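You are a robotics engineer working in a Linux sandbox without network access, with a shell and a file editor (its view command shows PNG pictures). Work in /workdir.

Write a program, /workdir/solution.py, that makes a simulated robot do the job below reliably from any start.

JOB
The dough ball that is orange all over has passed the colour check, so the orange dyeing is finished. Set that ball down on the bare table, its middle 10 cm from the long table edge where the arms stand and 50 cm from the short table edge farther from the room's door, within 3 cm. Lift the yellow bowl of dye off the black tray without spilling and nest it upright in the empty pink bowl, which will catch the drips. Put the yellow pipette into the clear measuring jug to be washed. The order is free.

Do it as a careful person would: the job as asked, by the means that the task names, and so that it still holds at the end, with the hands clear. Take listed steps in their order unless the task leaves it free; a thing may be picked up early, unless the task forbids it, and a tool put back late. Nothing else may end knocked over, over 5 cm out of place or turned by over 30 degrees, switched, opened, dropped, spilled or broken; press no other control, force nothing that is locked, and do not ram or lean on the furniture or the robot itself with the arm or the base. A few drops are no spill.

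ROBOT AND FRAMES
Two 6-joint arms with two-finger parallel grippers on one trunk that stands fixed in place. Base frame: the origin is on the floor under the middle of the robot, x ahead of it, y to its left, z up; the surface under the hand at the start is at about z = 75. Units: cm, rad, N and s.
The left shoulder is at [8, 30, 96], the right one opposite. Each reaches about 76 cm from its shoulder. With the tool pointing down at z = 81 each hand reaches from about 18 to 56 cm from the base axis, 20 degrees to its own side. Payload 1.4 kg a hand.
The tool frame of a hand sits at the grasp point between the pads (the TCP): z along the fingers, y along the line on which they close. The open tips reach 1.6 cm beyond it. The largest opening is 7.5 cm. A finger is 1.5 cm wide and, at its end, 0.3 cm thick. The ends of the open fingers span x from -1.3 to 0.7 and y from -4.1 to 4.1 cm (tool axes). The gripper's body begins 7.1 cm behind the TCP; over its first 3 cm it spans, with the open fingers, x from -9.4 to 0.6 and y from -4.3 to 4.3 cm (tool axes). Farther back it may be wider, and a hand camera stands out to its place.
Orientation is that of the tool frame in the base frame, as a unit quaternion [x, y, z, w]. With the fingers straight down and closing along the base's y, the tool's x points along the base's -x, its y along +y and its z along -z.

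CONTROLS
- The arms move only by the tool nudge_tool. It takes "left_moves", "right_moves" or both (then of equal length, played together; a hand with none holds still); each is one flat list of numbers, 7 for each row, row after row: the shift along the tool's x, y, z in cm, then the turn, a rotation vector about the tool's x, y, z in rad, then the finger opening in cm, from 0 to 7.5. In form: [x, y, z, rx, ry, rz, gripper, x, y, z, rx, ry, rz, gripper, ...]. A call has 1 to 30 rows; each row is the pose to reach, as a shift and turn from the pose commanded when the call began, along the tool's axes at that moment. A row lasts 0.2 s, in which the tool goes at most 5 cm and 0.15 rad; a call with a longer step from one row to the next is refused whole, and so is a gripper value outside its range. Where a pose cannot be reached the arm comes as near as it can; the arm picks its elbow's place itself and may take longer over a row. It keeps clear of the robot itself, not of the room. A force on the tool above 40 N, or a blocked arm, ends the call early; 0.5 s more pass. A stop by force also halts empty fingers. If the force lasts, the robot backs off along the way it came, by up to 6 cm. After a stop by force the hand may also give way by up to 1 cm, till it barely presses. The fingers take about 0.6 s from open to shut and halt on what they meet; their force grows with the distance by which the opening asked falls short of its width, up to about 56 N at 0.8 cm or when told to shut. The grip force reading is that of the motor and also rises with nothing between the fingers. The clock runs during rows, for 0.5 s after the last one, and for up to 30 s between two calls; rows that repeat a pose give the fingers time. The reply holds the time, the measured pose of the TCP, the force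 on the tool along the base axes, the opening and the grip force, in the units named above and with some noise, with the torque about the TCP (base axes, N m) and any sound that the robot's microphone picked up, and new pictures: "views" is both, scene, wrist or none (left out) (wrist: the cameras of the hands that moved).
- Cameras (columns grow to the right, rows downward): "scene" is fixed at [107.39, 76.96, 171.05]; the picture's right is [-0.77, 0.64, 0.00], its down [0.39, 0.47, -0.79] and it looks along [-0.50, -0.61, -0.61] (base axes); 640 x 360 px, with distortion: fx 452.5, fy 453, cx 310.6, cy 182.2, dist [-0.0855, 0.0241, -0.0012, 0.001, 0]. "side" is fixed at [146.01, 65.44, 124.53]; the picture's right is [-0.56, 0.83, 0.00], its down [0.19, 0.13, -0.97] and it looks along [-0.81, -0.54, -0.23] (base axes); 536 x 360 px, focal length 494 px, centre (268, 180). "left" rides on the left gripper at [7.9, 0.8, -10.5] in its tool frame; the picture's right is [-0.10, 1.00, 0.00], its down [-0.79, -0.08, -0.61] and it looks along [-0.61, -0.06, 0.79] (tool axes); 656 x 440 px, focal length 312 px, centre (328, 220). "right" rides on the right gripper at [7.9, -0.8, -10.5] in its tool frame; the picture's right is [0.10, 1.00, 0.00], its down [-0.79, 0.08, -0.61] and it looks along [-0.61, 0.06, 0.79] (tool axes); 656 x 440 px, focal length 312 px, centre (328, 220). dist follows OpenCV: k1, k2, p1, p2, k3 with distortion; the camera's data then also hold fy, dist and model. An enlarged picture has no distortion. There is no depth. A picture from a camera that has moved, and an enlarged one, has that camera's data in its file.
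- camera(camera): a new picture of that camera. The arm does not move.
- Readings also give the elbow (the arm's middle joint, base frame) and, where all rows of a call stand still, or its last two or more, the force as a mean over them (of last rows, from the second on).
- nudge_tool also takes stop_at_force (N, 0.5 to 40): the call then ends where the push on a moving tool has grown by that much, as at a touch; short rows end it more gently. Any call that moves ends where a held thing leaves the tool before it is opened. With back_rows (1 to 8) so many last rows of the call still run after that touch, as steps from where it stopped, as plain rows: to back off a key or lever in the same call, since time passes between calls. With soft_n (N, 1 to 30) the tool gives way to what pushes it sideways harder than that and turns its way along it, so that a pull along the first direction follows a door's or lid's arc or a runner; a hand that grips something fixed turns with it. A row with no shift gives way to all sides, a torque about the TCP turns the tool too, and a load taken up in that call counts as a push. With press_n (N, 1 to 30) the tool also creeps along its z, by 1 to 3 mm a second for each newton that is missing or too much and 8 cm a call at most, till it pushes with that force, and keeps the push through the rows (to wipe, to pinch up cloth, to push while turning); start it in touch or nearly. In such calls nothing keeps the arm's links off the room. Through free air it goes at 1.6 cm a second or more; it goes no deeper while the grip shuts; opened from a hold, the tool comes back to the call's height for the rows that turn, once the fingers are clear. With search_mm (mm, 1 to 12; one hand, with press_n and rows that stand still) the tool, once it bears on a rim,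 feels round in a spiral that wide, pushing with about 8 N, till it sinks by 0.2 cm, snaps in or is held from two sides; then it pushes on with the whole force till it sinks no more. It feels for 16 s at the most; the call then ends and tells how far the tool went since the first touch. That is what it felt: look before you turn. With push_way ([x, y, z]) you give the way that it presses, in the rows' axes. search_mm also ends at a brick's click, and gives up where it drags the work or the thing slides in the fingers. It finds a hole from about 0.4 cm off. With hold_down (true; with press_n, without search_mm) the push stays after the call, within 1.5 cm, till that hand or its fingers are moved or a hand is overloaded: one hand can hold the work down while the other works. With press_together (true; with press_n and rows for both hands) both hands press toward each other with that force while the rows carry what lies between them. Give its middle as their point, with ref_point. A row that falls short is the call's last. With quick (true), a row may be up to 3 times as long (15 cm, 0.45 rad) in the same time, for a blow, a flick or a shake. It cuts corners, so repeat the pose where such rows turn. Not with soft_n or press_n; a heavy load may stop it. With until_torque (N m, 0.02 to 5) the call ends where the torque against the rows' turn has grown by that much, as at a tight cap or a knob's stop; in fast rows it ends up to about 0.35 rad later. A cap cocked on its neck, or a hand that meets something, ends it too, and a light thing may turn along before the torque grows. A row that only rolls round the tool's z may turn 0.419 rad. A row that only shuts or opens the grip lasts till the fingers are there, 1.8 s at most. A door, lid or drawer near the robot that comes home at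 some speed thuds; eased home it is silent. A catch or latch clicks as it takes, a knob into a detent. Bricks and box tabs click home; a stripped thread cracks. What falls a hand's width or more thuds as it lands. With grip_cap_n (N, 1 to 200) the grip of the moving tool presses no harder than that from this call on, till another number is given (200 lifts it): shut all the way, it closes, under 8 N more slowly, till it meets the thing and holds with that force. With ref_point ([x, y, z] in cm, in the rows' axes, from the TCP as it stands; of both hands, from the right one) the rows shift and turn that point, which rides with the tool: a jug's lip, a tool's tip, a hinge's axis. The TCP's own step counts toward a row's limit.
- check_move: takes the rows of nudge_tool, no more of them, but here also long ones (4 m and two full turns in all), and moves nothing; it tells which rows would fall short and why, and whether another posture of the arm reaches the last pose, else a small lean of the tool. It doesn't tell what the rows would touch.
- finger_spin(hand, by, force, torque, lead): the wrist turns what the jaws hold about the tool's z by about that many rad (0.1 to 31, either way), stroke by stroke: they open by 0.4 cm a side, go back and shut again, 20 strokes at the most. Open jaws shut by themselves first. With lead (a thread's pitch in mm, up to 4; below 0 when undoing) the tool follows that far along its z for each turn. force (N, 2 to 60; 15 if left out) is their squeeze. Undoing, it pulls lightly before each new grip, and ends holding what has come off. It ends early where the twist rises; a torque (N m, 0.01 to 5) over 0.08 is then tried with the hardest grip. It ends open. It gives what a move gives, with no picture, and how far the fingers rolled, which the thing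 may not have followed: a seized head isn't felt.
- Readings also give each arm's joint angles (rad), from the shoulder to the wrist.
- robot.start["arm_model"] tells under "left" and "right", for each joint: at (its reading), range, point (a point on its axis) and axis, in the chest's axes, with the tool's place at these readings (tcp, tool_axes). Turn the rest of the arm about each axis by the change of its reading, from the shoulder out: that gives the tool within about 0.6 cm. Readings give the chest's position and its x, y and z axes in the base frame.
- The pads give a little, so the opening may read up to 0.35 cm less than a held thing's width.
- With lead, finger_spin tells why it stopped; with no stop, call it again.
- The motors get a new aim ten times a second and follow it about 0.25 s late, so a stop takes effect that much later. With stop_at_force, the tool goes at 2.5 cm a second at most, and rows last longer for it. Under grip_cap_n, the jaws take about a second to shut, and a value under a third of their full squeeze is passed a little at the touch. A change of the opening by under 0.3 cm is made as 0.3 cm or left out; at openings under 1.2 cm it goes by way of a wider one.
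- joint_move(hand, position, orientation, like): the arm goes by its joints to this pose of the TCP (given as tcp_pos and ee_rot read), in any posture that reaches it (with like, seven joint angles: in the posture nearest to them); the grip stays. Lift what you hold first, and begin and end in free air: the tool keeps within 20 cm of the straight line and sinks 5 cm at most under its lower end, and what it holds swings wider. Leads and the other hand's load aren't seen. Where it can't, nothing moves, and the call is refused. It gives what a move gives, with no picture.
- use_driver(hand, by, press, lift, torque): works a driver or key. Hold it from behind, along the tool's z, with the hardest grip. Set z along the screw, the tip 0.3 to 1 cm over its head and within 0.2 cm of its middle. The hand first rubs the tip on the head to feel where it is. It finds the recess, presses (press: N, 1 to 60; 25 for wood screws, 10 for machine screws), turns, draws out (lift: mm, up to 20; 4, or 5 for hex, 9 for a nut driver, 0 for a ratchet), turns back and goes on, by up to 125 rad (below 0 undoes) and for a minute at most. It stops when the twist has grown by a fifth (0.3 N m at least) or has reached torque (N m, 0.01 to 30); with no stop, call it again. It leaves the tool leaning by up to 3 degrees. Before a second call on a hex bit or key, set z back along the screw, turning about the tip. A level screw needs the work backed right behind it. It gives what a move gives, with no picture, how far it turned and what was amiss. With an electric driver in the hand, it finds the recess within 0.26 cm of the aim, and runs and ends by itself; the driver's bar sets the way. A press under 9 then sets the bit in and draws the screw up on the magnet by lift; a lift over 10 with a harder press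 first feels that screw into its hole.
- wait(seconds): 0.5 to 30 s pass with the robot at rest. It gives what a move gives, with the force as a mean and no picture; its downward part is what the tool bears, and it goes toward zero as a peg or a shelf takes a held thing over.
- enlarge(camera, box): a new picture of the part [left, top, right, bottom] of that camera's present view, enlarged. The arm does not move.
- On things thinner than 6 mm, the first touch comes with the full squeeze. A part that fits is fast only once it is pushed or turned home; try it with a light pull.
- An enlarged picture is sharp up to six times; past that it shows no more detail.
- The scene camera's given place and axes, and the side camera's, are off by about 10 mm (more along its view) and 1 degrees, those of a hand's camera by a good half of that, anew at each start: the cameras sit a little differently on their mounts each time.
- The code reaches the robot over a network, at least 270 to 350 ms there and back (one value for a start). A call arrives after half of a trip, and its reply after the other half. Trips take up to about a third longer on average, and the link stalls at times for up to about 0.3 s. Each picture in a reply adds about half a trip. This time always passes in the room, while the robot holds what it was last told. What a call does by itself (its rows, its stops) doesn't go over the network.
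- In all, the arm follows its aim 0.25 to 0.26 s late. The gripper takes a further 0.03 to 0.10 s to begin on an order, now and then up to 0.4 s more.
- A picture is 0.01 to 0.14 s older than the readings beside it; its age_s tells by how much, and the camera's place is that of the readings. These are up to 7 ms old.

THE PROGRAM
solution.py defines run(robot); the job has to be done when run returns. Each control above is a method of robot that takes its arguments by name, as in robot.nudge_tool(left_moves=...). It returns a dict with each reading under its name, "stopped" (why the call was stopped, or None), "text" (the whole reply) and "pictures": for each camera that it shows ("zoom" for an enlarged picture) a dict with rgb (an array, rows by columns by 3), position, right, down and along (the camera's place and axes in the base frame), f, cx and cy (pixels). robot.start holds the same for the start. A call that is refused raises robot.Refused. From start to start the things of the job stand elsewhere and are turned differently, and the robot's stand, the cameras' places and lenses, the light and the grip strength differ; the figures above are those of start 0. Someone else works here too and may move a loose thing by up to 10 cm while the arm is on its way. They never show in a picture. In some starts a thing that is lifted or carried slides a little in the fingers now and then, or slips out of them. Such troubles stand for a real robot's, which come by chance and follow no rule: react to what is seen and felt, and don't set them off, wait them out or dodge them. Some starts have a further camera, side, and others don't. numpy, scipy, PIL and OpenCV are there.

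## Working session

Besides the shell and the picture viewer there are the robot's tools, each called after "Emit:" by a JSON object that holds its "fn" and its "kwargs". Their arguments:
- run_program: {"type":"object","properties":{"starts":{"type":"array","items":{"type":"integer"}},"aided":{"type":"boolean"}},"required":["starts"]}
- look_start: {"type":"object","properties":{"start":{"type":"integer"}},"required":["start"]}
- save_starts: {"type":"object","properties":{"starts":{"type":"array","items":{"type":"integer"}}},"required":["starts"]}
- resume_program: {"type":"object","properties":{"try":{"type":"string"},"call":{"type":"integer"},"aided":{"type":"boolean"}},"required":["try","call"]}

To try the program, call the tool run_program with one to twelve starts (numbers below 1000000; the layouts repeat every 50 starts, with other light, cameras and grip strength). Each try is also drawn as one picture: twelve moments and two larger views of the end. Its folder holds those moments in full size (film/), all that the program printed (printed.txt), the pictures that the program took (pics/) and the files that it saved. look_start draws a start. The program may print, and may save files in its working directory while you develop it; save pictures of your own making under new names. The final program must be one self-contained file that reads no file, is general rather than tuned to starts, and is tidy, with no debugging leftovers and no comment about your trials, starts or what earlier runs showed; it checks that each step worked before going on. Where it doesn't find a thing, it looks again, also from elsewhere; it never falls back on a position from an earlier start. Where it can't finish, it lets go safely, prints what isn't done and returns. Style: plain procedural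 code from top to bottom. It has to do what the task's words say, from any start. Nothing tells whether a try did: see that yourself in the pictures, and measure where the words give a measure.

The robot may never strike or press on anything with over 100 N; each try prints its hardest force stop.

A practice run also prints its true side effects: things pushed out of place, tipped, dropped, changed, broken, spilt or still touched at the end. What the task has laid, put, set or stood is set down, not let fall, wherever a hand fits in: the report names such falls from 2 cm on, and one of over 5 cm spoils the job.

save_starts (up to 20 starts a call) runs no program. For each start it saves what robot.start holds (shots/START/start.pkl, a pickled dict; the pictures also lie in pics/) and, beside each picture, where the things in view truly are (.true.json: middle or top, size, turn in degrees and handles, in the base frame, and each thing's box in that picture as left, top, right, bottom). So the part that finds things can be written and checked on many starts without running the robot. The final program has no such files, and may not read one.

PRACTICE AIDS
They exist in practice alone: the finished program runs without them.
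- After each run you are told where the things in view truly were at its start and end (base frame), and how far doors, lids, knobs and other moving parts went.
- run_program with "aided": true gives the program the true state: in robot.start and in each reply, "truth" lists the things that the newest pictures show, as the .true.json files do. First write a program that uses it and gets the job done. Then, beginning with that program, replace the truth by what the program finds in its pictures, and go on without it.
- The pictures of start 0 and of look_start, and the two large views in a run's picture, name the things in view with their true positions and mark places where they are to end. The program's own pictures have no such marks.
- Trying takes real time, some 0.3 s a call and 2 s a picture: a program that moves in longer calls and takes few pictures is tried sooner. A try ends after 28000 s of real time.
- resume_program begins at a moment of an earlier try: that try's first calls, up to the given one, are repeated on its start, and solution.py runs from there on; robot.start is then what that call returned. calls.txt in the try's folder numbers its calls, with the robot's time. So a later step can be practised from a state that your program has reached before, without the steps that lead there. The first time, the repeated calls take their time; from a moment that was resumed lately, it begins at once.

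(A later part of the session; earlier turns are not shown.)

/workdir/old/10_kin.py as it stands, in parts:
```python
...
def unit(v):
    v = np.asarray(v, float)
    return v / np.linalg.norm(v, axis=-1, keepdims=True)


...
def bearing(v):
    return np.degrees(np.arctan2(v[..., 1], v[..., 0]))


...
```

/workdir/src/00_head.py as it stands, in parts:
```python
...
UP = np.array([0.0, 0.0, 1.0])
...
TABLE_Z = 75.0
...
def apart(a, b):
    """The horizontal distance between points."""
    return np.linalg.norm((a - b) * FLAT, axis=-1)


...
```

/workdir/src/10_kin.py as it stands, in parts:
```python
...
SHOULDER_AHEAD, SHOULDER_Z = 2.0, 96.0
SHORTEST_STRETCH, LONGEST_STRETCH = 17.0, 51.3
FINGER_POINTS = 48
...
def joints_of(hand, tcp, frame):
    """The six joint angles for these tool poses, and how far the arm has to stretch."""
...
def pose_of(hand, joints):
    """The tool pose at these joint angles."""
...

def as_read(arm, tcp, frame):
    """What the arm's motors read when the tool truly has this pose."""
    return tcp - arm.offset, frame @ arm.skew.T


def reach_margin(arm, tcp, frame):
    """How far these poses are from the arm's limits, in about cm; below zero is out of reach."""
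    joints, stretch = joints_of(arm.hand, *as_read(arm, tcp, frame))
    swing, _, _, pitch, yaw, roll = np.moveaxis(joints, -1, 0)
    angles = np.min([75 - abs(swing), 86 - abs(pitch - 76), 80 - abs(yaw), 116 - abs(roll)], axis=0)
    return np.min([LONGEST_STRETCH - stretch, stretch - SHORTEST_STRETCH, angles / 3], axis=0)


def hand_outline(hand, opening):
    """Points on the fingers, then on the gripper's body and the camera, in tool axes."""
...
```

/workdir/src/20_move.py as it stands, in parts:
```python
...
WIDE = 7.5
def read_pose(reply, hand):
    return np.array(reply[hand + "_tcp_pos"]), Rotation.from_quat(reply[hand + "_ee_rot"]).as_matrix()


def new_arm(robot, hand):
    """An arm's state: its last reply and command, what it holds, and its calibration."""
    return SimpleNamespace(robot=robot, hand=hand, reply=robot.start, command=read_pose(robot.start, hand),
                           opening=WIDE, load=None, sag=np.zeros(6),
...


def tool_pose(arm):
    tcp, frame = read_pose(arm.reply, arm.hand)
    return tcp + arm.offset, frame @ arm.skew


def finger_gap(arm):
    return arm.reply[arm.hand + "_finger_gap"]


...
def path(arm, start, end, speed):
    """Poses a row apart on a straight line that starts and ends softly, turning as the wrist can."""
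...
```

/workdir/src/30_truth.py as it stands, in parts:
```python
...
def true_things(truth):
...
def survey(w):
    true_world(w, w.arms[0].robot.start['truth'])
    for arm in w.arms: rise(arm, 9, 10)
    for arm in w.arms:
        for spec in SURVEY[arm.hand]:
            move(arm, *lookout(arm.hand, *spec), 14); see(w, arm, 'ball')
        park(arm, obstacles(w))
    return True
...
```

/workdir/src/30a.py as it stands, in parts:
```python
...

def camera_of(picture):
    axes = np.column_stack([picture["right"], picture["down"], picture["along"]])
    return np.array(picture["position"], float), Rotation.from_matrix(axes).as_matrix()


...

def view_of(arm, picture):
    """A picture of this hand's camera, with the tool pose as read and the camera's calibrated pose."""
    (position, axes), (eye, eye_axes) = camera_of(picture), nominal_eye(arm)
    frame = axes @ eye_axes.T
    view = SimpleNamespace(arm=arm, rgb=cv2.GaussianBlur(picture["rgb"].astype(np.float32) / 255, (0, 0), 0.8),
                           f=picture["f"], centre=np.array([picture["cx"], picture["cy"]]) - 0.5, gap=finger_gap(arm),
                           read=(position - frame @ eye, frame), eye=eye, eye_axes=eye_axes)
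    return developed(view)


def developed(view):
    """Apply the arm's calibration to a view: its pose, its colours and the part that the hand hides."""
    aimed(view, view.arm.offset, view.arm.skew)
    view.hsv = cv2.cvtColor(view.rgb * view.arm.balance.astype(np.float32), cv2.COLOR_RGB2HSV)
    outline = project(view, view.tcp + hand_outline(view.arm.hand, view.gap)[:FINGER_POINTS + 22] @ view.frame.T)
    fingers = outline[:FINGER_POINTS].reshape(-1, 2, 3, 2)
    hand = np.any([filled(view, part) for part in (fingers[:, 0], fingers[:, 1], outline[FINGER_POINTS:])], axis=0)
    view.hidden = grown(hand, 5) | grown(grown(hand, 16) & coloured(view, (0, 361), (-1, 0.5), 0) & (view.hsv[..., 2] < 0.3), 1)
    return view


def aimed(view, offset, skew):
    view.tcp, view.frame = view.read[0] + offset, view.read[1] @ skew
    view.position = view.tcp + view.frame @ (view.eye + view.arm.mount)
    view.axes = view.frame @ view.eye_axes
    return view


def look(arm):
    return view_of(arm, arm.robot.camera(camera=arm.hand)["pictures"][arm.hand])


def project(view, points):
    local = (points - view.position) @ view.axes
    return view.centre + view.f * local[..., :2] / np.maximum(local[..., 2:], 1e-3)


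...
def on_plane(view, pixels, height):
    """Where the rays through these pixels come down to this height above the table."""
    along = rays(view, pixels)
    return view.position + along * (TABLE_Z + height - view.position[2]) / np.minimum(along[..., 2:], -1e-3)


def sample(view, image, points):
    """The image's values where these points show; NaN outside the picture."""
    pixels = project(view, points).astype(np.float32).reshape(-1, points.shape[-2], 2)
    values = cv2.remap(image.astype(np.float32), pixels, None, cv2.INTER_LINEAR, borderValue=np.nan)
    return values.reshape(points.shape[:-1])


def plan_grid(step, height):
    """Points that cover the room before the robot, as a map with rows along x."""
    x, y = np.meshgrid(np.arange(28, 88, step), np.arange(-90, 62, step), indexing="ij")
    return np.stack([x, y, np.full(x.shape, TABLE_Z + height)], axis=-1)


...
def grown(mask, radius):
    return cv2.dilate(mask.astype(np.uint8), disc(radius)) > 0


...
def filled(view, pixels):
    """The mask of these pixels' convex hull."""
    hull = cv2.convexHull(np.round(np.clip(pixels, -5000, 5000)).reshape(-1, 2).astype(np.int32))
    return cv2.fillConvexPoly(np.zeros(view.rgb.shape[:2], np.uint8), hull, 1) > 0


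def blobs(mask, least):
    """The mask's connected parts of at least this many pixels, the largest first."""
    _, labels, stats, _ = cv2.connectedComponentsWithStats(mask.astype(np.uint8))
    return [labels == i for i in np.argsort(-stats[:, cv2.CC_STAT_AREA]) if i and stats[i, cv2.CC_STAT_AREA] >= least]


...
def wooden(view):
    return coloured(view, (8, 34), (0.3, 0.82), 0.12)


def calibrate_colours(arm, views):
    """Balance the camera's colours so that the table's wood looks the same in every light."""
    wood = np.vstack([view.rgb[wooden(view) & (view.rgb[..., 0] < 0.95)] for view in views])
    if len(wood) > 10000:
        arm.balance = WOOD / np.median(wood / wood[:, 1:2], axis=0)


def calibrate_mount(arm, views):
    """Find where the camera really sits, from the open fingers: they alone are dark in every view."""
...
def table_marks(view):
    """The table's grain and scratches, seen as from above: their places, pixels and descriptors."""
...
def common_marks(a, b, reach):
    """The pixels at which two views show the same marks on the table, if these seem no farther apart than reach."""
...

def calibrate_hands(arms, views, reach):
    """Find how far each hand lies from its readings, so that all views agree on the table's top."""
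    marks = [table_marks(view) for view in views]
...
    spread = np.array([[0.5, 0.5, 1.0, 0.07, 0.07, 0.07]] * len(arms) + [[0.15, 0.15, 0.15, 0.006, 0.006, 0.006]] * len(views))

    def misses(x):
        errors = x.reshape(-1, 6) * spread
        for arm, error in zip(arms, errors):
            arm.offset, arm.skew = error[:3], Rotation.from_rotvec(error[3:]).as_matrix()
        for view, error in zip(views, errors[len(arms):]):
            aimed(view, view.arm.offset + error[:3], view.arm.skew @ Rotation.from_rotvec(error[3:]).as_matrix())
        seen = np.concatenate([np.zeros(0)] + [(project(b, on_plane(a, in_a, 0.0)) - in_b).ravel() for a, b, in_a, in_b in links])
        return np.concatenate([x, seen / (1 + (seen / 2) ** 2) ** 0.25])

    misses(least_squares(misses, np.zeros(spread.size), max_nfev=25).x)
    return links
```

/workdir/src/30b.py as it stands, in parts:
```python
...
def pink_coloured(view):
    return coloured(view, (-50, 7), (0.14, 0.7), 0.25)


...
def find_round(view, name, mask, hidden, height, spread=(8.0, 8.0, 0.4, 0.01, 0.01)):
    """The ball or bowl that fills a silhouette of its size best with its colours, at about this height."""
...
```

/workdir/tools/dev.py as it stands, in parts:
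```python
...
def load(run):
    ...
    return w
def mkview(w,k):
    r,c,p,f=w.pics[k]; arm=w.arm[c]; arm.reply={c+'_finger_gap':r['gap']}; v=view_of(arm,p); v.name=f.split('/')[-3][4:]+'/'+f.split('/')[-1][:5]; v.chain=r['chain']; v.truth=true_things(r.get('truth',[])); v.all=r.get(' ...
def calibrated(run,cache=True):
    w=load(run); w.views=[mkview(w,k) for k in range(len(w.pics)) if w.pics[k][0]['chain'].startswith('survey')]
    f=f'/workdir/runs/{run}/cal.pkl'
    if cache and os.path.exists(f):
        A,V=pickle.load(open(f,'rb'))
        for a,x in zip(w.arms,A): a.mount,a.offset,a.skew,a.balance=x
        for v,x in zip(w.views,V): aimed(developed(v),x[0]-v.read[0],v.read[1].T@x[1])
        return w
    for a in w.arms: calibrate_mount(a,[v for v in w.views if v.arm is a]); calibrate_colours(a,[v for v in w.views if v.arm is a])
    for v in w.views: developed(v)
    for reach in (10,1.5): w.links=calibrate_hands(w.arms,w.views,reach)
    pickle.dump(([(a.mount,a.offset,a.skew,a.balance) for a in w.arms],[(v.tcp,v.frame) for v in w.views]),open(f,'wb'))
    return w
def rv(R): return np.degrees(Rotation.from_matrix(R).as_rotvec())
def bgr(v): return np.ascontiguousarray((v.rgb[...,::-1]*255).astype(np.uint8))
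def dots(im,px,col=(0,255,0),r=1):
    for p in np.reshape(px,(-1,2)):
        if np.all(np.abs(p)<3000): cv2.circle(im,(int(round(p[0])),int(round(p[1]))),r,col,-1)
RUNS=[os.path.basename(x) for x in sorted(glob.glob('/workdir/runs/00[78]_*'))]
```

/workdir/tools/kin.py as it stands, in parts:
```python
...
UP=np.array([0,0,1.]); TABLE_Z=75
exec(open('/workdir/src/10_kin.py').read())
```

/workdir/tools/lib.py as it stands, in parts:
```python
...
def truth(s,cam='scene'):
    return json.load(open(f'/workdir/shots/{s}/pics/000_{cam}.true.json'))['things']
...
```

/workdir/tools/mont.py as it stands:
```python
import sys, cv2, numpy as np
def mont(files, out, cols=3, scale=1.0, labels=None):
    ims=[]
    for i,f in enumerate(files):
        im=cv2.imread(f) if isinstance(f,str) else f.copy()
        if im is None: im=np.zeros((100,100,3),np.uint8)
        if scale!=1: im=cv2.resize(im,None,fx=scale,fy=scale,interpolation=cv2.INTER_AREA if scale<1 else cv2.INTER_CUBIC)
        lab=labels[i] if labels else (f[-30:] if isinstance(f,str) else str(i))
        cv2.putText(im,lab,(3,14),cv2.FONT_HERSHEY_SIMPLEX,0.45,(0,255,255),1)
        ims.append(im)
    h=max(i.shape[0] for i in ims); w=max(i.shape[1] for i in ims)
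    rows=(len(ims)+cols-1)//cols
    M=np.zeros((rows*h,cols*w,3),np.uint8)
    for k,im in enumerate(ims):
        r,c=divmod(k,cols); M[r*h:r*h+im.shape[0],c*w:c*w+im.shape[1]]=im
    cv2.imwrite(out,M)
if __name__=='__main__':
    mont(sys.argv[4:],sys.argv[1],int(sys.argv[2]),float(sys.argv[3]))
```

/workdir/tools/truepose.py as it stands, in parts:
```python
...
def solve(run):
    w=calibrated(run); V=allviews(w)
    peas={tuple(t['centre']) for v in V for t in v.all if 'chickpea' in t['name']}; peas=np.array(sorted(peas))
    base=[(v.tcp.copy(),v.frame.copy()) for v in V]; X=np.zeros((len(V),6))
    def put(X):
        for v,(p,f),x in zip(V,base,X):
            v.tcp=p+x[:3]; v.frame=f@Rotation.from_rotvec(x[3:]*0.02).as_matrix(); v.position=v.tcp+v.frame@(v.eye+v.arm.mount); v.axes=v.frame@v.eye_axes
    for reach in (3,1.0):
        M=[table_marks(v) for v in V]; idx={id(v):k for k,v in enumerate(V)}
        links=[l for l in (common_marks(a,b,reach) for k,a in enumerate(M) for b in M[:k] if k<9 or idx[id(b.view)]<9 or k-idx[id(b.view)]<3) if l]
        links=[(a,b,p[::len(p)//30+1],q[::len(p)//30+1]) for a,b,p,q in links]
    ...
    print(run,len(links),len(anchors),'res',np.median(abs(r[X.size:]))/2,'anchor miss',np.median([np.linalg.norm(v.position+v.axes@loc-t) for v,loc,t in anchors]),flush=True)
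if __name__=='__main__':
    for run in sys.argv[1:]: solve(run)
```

```bash
cd /workdir/tools && python3 - <<'EOF'
from dev import *
ims=[]
for run in ('008_start2','008_start30','007_start6'):
    w=calibrated(run)
    for k,box in ((0,(250,0)),(4,(130,60)),(5,(250,0))):
        v=w.views[k]; c=project(v,w.true.corner+[0,0 if k==4 else 45 if k==5 else 100,0]).astype(int); x0=max(c[0]-70,0); y0=max(c[1]-45,0)
        im=cv2.resize(bgr(v)[y0:y0+90,x0:x0+140],None,fx=4,fy=4,interpolation=cv2.INTER_CUBIC); ims.append(im)
        if k!=4:
            P=w.true.corner+np.c_[np.arange(-3,1.6,0.3),np.full(16,45 if k==5 else 100),np.zeros(16)]
            print(run,k,v.position, 'sat',np.array([sample(v,v.hsv[...,1],P)]).round(2),'\n  val',sample(v,v.hsv[...,2],P).round(2),'hue',sample(v,v.hsv[...,0],P).round())
mont(ims,'/tmp/m.png',3)
EOF
```

```text
008_start2 0 [ 23.47  34.15 109.25] sat [[0.24 0.22 0.19 0.18 0.18 0.18 0.18 0.26 0.4  0.41 0.42 0.45 0.59 0.6  0.6  0.61]] 
  val [0.46 0.48 0.54 0.57 0.58 0.57 0.58 0.61 0.6  0.61 0.74 0.96 0.97 1.   1.01 1.  ] hue [24. 22. 22. 23. 24. 24. 23. 20. 18. 19. 18. 19. 21. 22. 22. 22.]
008_start2 5 [ 23.46 -31.08 111.49] sat [[0.26 0.25 0.23 0.19 0.18 0.18 0.18 0.22 0.38 0.39 0.4  0.43 0.57 0.61 0.62 0.63]] 
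  val [0.31 0.32 0.34 0.37 0.4  0.41 0.41 0.43 0.42 0.44 0.52 0.73 0.76 0.79 0.79 0.77] hue [23. 23. 22. 21. 21. 21. 20. 18. 18. 17. 18. 19. 22. 23. 23. 23.]
008_start30 0 [ 23.87  34.15 109.93] sat [[0.22 0.22 0.22 0.21 0.24 0.34 0.44 0.45 0.45 0.45 0.44 0.45 0.52 0.6  0.6  0.6 ]] 
  val [0.34 0.33 0.33 0.33 0.35 0.43 0.45 0.46 0.47 0.47 0.55 0.72 0.79 0.8  0.82 0.82] hue [26. 25. 26. 25. 23. 19. 19. 19. 18. 18. 19. 19. 21. 22. 23. 23.]
008_start30 5 [ 25.19 -30.74 111.3 ] sat [[0.15 0.15 0.15 0.15 0.16 0.18 0.29 0.43 0.43 0.42 0.41 0.4  0.44 0.56 0.6  0.61]] 
  val [0.49 0.49 0.48 0.47 0.46 0.47 0.49 0.48 0.51 0.52 0.53 0.71 0.9  0.92 0.95 0.95] hue [24. 22. 23. 22. 23. 22. 19. 19. 18. 17. 17. 18. 19. 22. 23. 23.]
007_start6 0 [ 22.75  34.22 110.35] sat [[0.23 0.23 0.23 0.23 0.26 0.38 0.48 0.47 0.46 0.45 0.45 0.44 0.51 0.59 0.61 0.61]] 
  val [0.38 0.37 0.37 0.38 0.38 0.48 0.53 0.54 0.54 0.55 0.63 0.82 0.88 0.87 0.89 0.89] hue [26. 25. 23. 25. 24. 19. 20. 19. 19. 20. 19. 19. 21. 22. 22. 22.]
007_start6 5 [ 23.31 -30.64 112.92] sat [[0.14 0.15 0.18 0.21 0.22 0.24 0.33 0.44 0.43 0.42 0.42 0.42 0.43 0.54 0.6  0.61]] 
  val [0.38 0.38 0.34 0.31 0.3  0.31 0.38 0.41 0.43 0.44 0.46 0.56 0.72 0.75 0.76 0.76] hue [25. 25. 26. 27. 26. 24. 20. 20. 19. 18. 18. 18. 19. 22. 23. 23.]
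```

View /tmp/m.png

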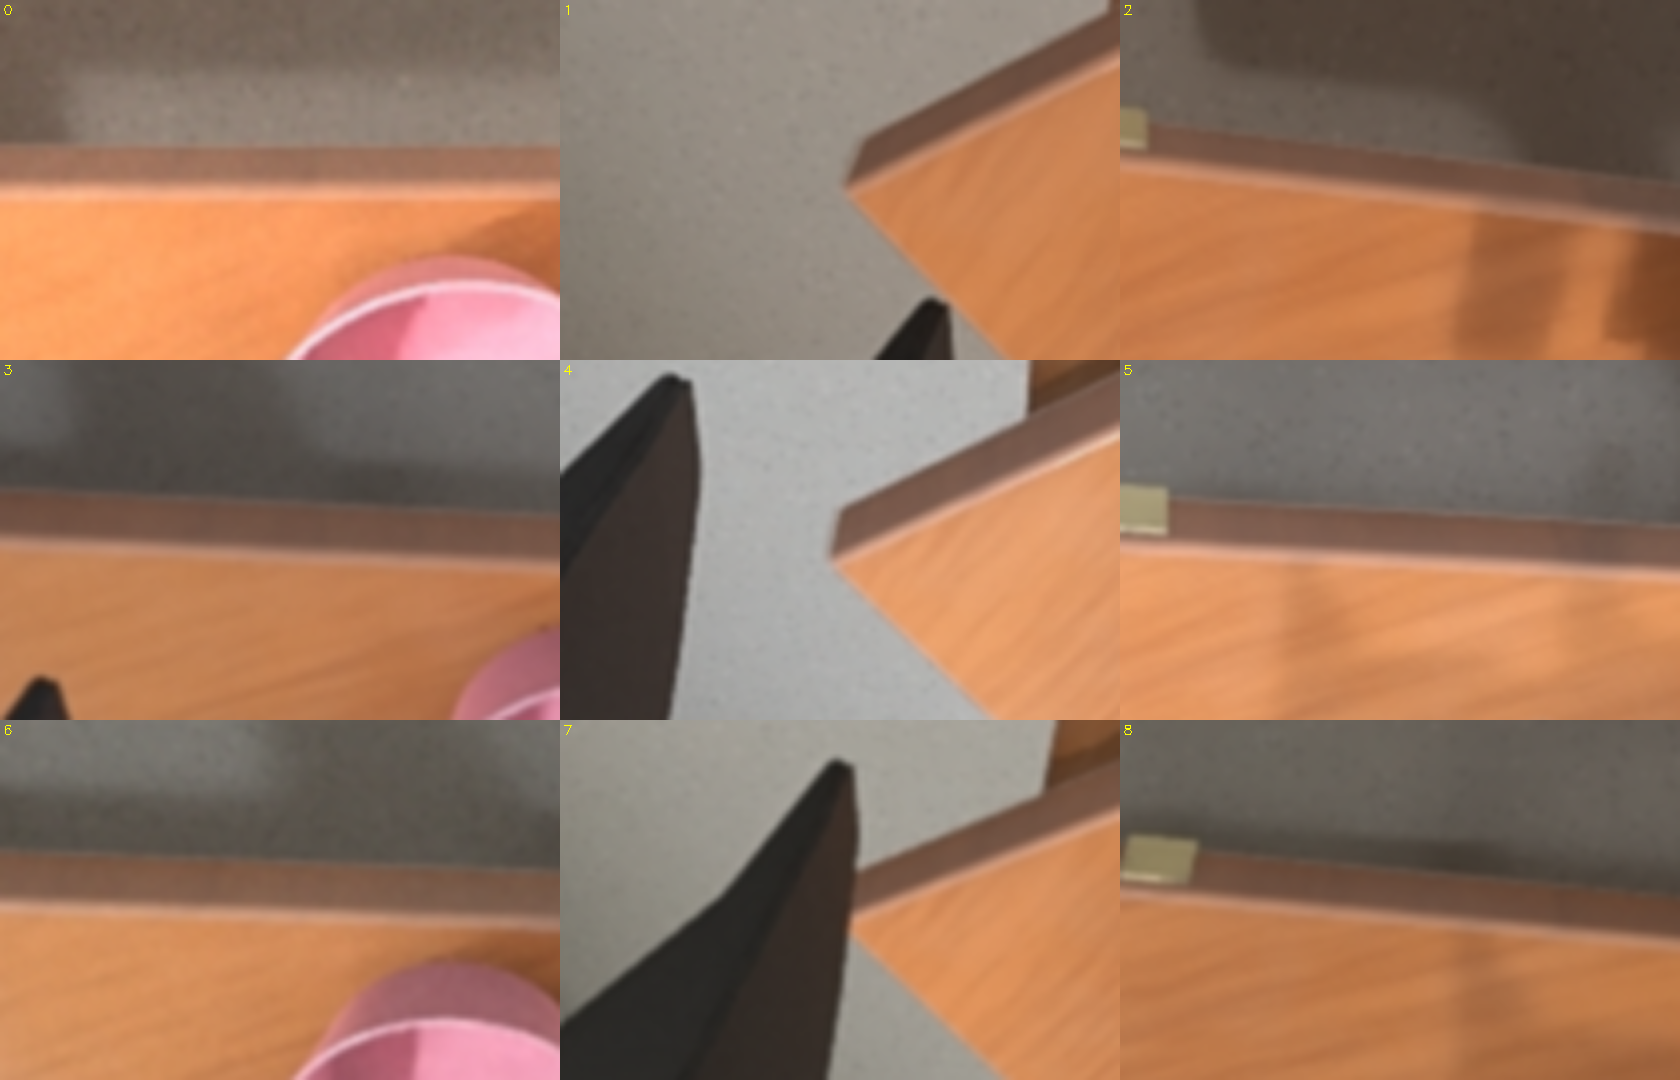

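```bash
cd /workdir && cp -r src old/src_cartesian && python3 - <<'EOF'
s=open('src/10_kin.py').read()
a=s.index('def as_read'); b=s.index('def reach_margin')
s=s[:a]+s[b:]
s=s.replace('''    joints, stretch = joints_of(arm.hand, *as_read(arm, tcp, frame))
    swing, _, _, pitch, yaw, roll = np.moveaxis(joints, -1, 0)''','''    joints, stretch = joints_of(arm.hand, tcp, frame)
    swing, _, _, pitch, yaw, roll = np.moveaxis(joints - arm.error, -1, 0)''')
s=s.replace('17.0, 51.3','17.0, 51.2')
open('src/10_kin.py','w').write(s)
s=open('src/20_move.py').read()
s=s.replace('''opening=WIDE, load=None, sag=np.zeros(6),
                           skew=np.eye(3), offset=np.zeros(3), mount=np.zeros(3), balance=np.ones(3))''','''opening=WIDE, load=None, sag=np.zeros(3), play=np.zeros(6),
                           error=np.zeros(6), drift=np.zeros(6), mount=np.zeros(3), balance=np.ones(3))''')
s=s.replace('''    tcp, frame = read_pose(arm.reply, arm.hand)
    return tcp + arm.offset, frame @ arm.skew
''','''    return pose_of(arm.hand, read_joints(arm) + arm.error + arm.drift + arm.play)
''')
s=s.replace('''def tool_pose(arm):''','''def read_joints(arm):
    return joints_of(arm.hand, *read_pose(arm.reply, arm.hand))[0]


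def tool_pose(arm):''')
open('src/20_move.py','w').write(s)

s=open('src/30a.py').read()
a=s.index('def camera_of'); b=s.index('def project')
s=s[:a]+'''def view_of(arm, picture):
    """A picture of this hand's camera, with the arm's joints and the camera's place in tool axes."""
    start = arm.robot.start["pictures"][arm.hand]
    tcp, frame = read_pose(arm.robot.start, arm.hand)
    axes = Rotation.from_matrix(np.column_stack([start["right"], start["down"], start["along"]])).as_matrix()
    view = SimpleNamespace(arm=arm, joints=read_joints(arm) + arm.play, gap=finger_gap(arm),
                           eye=(start["position"] - tcp) @ frame, eye_axes=frame.T @ axes,
                           f=picture["f"], centre=np.array([picture["cx"], picture["cy"]]) - 0.5,
                           rgb=cv2.GaussianBlur(picture["rgb"].astype(np.float32) / 255, (0, 0), 0.8))
    return developed(view)


def developed(view):
    """Apply the arm's calibration to a view: its pose, its colours and the part that the hand hides."""
    aimed(view, view.arm.error + view.arm.drift)
    view.hsv = cv2.cvtColor(view.rgb * view.arm.balance.astype(np.float32), cv2.COLOR_RGB2HSV)
    outline = project(view, view.tcp + hand_outline(view.arm.hand, view.gap)[:FINGER_POINTS + 22] @ view.frame.T)
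    fingers = outline[:FINGER_POINTS].reshape(-1, 2, 3, 2)
    hand = np.any([filled(view, part) for part in (fingers[:, 0], fingers[:, 1], outline[FINGER_POINTS:])], axis=0)
    view.hidden = grown(hand, 5) | grown(grown(hand, 16) & (view.hsv[..., 1] < 0.5) & (view.hsv[..., 2] < 0.3), 1)
    return view


def aimed(view, error):
    view.tcp, view.frame = pose_of(view.arm.hand, view.joints + error)
    view.position = view.tcp + view.frame @ (view.eye + view.arm.mount)
    view.axes = view.frame @ view.eye_axes
    return view


'''+s[b:]
a=s.index('def calibrate_hands')
s=s[:a]+'''def mark_misses(links):
    """By how many pixels the views disagree on their common marks, the large misses damped."""
    miss = np.concatenate([np.zeros(0)] + [(project(b, on_plane(a, in_a, 0.0)) - in_b).ravel()
                                           for a, b, in_a, in_b in links])
    return miss / (1 + miss ** 2) ** 0.25


def calibrate_joints(arms, views, reach):
    """Find how far each joint lies from its reading, so that all views agree on the table's top."""
    marks = [table_marks(view) for view in views]
    links = list(filter(None, (common_marks(a, b, reach) for k, a in enumerate(marks) for b in marks[:k])))
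    spread = np.array([JOINT_ERRORS] * len(arms) + [JOINT_DRIFTS] * len(views))

    def misses(x):
        errors = x.reshape(-1, 6) * spread
        for arm, error in zip(arms, errors):
            arm.error = error
        shifts = [aimed(view, view.arm.error + drift).tcp - pose_of(view.arm.hand, view.joints)[0]
                  for view, drift in zip(views, errors[len(arms):])]
        return np.concatenate([x, np.ravel(shifts) / SHIFT, mark_misses(links)])

    misses(least_squares(misses, np.zeros(spread.size), max_nfev=25).x)
    return links


def relocate(view, marks):
    """Correct a view, and its arm for now, by the marks on the table that are known from the survey."""
    arm, own = view.arm, table_marks(view)
    links = list(filter(None, (common_marks(known, own, 2.5) for known in marks)))

    def misses(x):
        aimed(view, arm.error + RELOC * x * JOINT_DRIFTS)
        return np.concatenate([x, mark_misses(links) / len(links)])

    if sum(len(link[2]) for link in links) >= 40:
        arm.drift = RELOC * least_squares(misses, np.zeros(6), max_nfev=25).x * JOINT_DRIFTS
    aimed(view, arm.error + arm.drift)
    return links
'''
s=s.replace('WOOD = ','JOINT_ERRORS = np.array([1.5, 1.5, 1.5, 4.0, 4.0, 4.0])\nJOINT_DRIFTS = np.array([0.1, 0.15, 0.15, 0.15, 0.15, 0.15])\nSHIFT = 0.5\nRELOC = 4\nWOOD = ')
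s+='''

def mosaic(views, images, step, height):
    """The median of what the views show of each point of a map at this height; NaN where none does."""
    grid = plan_grid(step, height)
    layers = np.sort([np.where(apart(grid, view.position) < 1.6 * (view.position[2] - TABLE_Z),
                               sample(view, np.where(view.hidden, np.nan, image), grid), np.nan)
                      for view, image in zip(views, images)], axis=0)
    return grid, np.take_along_axis(layers, np.isfinite(layers).sum(axis=0, keepdims=True) // 2 % len(views), axis=0)[0]


def find_table(views):
    """The table's corner at the robot's right, away from the door, and the directions of its edges."""
    grid, redness = mosaic(views, [view.rgb[..., 0] - view.rgb[..., 2] for view in views], 0.2, 0.0)
    step = np.nan_to_num(redness[4:] - redness[:-4]).clip(0, 0.3)
    x, y = grid[2:-2][step > 0.1][:, :2].T
    slopes, bins = np.arange(-0.2, 0.2, 0.002), np.arange(28, 70, 0.2) + 0.1
    votes = np.array([np.convolve(np.histogram(x - slope * y, bins, weights=step[step > 0.1])[0], [1, 2, 1], "same")
                      for slope in slopes])
    i, j = np.unravel_index(np.argmax(votes), votes.shape)
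    along = unit(np.array([slopes[i], 1.0, 0.0]))
    inward, origin = np.cross(along, UP), np.array([bins[j] + 0.1, 0.0, TABLE_Z])

    way = np.arange(-90, 0, 0.1)
    strip = origin + way[:, None, None] * along + np.arange(1.5, 12, 0.5)[:, None] * inward
    wood = np.nansum([sample(view, np.where(view.hidden, np.nan, wooden(view) - 0.5), strip) for view in views], axis=(0, 2))
    k = np.argmin(np.cumsum(wood.clip(-5, 5)))
    if votes[i, j] < 100 or k < 20 or wood[k - 20:k].mean() > -2 or wood[k:k + 20].mean() < 2:
        return None
    return SimpleNamespace(corner=origin + (way[k] + 0.05) * along, inward=inward, along=along)
'''
open('src/30a.py','w').write(s)

s=open('tools/dev.py').read()
a=s.index('def mkview'); b=s.index('def rv(')
s=s[:a]+'''def mkview(w,k):
    r,c,p,f=w.pics[k]; arm=w.arm[c]
    def pose(p):
        A=lambda p: Rotation.from_matrix(np.column_stack([p['right'],p['down'],p['along']])).as_matrix()
        st=arm.robot.start['pictures'][c]; t0,f0=read_pose(arm.robot.start,c); fr=A(p)@(f0.T@A(st)).T
        return np.array(p['position'])-fr@((st['position']-t0)@f0),fr
    t,fr=pose(p); prev=[x for x in w.pics[:k] if x[1]==c]; q0=joints_of(c,*(pose(prev[-1][2]) if prev else read_pose(arm.robot.start,c)))[0]
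    arm.play=r.get('play',-np.clip(joints_of(c,t,fr)[0]-q0,-1,1)*np.array([.15,0,0,0,0,0]))
    arm.reply={c+'_finger_gap':r['gap'],c+'_tcp_pos':t,c+'_ee_rot':Rotation.from_matrix(fr).as_quat()}; v=view_of(arm,p); v.read=(t,fr)
    v.name=f.split('/')[-3][4:]+'/'+f.split('/')[-1][:5]; v.chain=r['chain']; v.truth=true_things(r.get('truth',[])); v.all=r.get('truth',[]); return v
def calibrated(run,cache=True):
    w=load(run); w.views=[mkview(w,k) for k in range(len(w.pics)) if w.pics[k][0]['chain'].startswith('survey')]
    f=f'/workdir/runs/{run}/cal2.pkl'
    if cache and os.path.exists(f):
        A,V=pickle.load(open(f,'rb'))
        for a,x in zip(w.arms,A): a.mount,a.error,a.balance=x
        for v,x in zip(w.views,V): aimed(developed(v),x)
        return w
    for a in w.arms: calibrate_mount(a,[v for v in w.views if v.arm is a]); calibrate_colours(a,[v for v in w.views if v.arm is a])
    for v in w.views: developed(v)
    for reach in (10,1.5): w.links=calibrate_joints(w.arms,w.views,reach)
    pickle.dump(([(a.mount,a.error,a.balance) for a in w.arms],[joints_of(v.arm.hand,v.tcp,v.frame)[0]-v.joints for v in w.views]),open(f,'wb'))
    return w
'''+s[b:]
open('tools/dev.py','w').write(s)
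EOF
cat > tools/t_cal.py <<'EOF'
from dev import *
import dev
def peas(w):
    P=np.array(sorted({tuple(t['centre']) for v in w.views for t in v.all if 'chickpea' in t['name']}))
    g,val=mosaic(w.views,[v.hsv[...,2]/np.median(v.hsv[...,2][wooden(v)]) for v in w.views],0.1,0.4)
    B=[g[b].mean(0) for b in blobs(val<0.5,15) if b.sum()<200]; B=np.array(B)
    return np.mean([B[np.argmin(apart(B,p))]-p for p in P],axis=0)[:2]
def report(w):
    T=find_table(w.views); tg=T and T.corner+10*T.inward+50*T.along
    pk=[(f.middle-v.truth['pink'].middle) for v in w.views if 'pink' in v.truth for f in [find_round(v,'pink',pink_coloured(v),v.hidden,0.,(8,8,4,.01,.01))] if f and f.score>0.6 and v.arm.hand=='left']
    return 'corner %s yaw %.1f target %s peas %s pink %s'%((T.corner-w.true.corner)[:2].round(1),bearing(T.inward),(tg-w.true.target)[:2].round(1),peas(w).round(1),np.mean(pk,0).round(1) if pk else '') if T else 'no table peas %s'%peas(w).round(1)
if __name__=='__main__':
  dev.SHIFT=float(os.environ.get('SHIFT',0.5))
  for run in (sys.argv[1:] or RUNS):
    t=time.time(); w=calibrated(run,False)
    print(run,'%.0fs'%(time.time()-t),'res %.2f'%np.median(abs(mark_misses(w.links))),report(w),*[a.error.round(1) for a in w.arms],flush=True)
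EOF
cd tools; export OMP_NUM_THREADS=1; SHIFT=100 python3 t_cal.py > /tmp/a.txt 2>&1 & SHIFT=0.4 python3 t_cal.py > /tmp/b.txt 2>&1; wait; cat /tmp/a.txt; echo; cat /tmp/b.txt
```

```text
007_start0 12s res 0.38 corner [-2.  -0.4] yaw -0.9 target [-1.2 -0.6] peas [-4.  -9.2] pink [-0.  -0.6 -0.8] [-1.3 -0.3  0.  -1.4  0.9  0.8] [-1.7 -0.6  0.7 -4.7  2.4  0.4]
007_start6 12s res 0.30 corner [-1.7 -0.8] yaw -1.4 target [-0.6 -1.1] peas [ -1.9 -10.6] pink [ 0.8 -1.1 -0.4] [-2.3 -0.4  0.9  0.   1.9 -0.1] [-0.4  0.1 -0.1 -2.5 -2.3  0.7]
008_start11 13s res 0.35 corner [ 2.3 -0.6] yaw 1.3 target [ 1.2 -0.4] peas [-2.1 -3.5] pink [ 0.1  0.6 -0.4] [ 1.2 -0.2  0.6 -1.  -0.2  0.2] [ 0.6 -0.2  1.5  1.2  0.5  2.3]
008_start18 14s res 0.33 corner [-0.9 -0.7] yaw -1.1 target [ 0.1 -0.9] peas [15.8  8. ] pink [ 1.4 -1.4 -0.7] [-2.2  0.1  0.2  2.5  2.3 -3.5] [-0.8 -0.3  0.8 -1.5 -1.2  2.1]
008_start2 11s res 0.31 corner [0.7 0.3] yaw 0.5 target [0.3 0.3] peas [-6.4 -2.7] pink [-0.2  0.3 -0.5] [ 0.4 -0.3  0.4 -1.4 -0.6  4.1] [ 0.3 -0.4  1.  -0.7  0.6 -1.4]
008_start25 13s res 0.29 corner [-0.5 -0.3] yaw -0.5 target [-0.1 -0.4] peas [15.3 -4.4] pink [ 0.4 -0.6 -0.6] [-0.9 -0.2  0.2  0.  -0.2  4. ] [-0.7 -0.5  1.1 -2.1 -0.3  2.4]
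008_start27 14s res 0.33 corner [-1.9 -0.6] yaw -0.8 target [-1.2 -0.8] peas [ 4.5 -9.1] pink [-0.3 -0.5 -0.6] [-0.8 -0.6  0.5 -2.1 -0.5  3.1] [ 0.1 -0.2  0.4 -3.8 -2.8  5.3]
008_start30 12s res 0.28 corner [1.1 1.1] yaw 1.3 target [-0.1  1.3] peas [10.   8.8] pink [-1.4  1.1 -0.3] [ 0.6 -0.1  0.  -3.7  1.6 -0.5] [ 1.   0.4 -0.4 -0.   0.3  1.1]
008_start5 12s res 0.33 corner [-1.2 -1.1] yaw -1.1 target [-0.2 -1.3] peas [6.3 0.2] pink [ 0.9 -0.6 -0.2] [-2.1 -0.3  1.2  1.   3.1 -0.1] [-1.4 -0.6  1.4 -2.2  1.   4.8]
008_start9 12s res 0.30 corner [ 0.7 -1. ] yaw -1.0 target [ 1.6 -1.2] peas [ 6.8 -6.6] pink [ 2.4 -0.8 -0.2] [-1.   0.1  1.   3.7  0.1 -4.5] [-1.  -0.2  1.1  1.2 -0.8  0.7]

007_start0 12s res 0.36 corner [-1.3 -0.8] yaw -0.7 target [-0.7 -1. ] peas [-2.3 -9. ] pink [ 0.1 -0.3 -0.5] [-0.8 -0.2  0.5 -1.7  0.9  1. ] [-1.7 -1.1  1.7 -4.9  2.4  0.2]
007_start6 12s res 0.29 corner [-0.6 -0.6] yaw -0.5 target [-0.2 -0.7] peas [-1.7 -9.8] pink [ 0.3 -0.3 -0.4] [-1.2  0.3  0.1 -0.1  1.6  0.1] [ 0.3 -0.6  1.2 -2.9 -2.3  0.5]
008_start11 14s res 0.36 corner [ 1.2 -0.4] yaw 0.5 target [ 0.8 -0.4] peas [-2.4 -4.1] pink [ 0.3  0.  -0.5] [ 0.3 -0.9  1.1 -0.9 -0.2  0. ] [-0.1  1.1 -0.7  2.2  0.6  2.3]
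008_start18 14s res 0.32 corner [-0.3 -0.4] yaw -0.6 target [ 0.2 -0.5] peas [16.4  8.9] pink [ 1.1 -0.8 -0.7] [-1.5  1.1 -1.   2.7  2.2 -3.4] [-0.3 -0.4  0.9 -1.3 -1.1  2.1]
008_start2 12s res 0.31 corner [0.5 0.3] yaw 0.2 target [0.3 0.3] peas [-6.6 -2.8] pink [-0.1  0.2 -0.4] [ 0.2 -0.8  1.1 -1.8 -0.5  3.9] [ 0.  -0.4  1.  -0.9  0.7 -1.5]
008_start25 12s res 0.30 corner [-0.  -0.1] yaw -0.0 target [-0.  -0.1] peas [14.4 -3.1] pink [-0.  -0.2 -0.5] [-0.5  0.2  0.  -0.5 -0.2  4. ] [-0.3 -0.6  1.2 -2.1 -0.3  2.3]
008_start27 13s res 0.33 corner [-1.4 -0.7] yaw -0.6 target [-0.9 -0.8] peas [ 4.8 -8.8] pink [-0.3 -0.1 -0.4] [-0.2 -0.8  1.2 -2.7 -0.6  3.5] [ 0.3 -0.9  1.3 -3.9 -2.7  5.3]
008_start30 12s res 0.28 corner [0.7 0.6] yaw 0.8 target [0.  0.7] peas [14.5  3.4] pink [-0.9  0.6 -0.3] [ 0.  -1.2  1.6 -4.1  1.7 -0.7] [ 0.3  0.5 -0.4 -0.1  0.4  0.9]
008_start5 13s res 0.31 corner [-0.5 -1. ] yaw -0.7 target [ 0.1 -1.2] peas [5.2 0.5] pink [ 0.7 -0.3 -0.4] [-1.8  0.7 -0.6  2.   3.2 -0.1] [-0.9 -1.4  2.3 -2.5  0.9  4.8]
008_start9 11s res 0.31 corner [0.6 0.2] yaw -0.5 target [1.  0.1] peas [ 5.9 -5.9] pink [ 1.6 -0.6 -0.7] [-0.6  1.8 -2.2  5.  -0.1 -4.6] [ 0.   0.3 -0.2  1.9 -0.8  1.1]
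```

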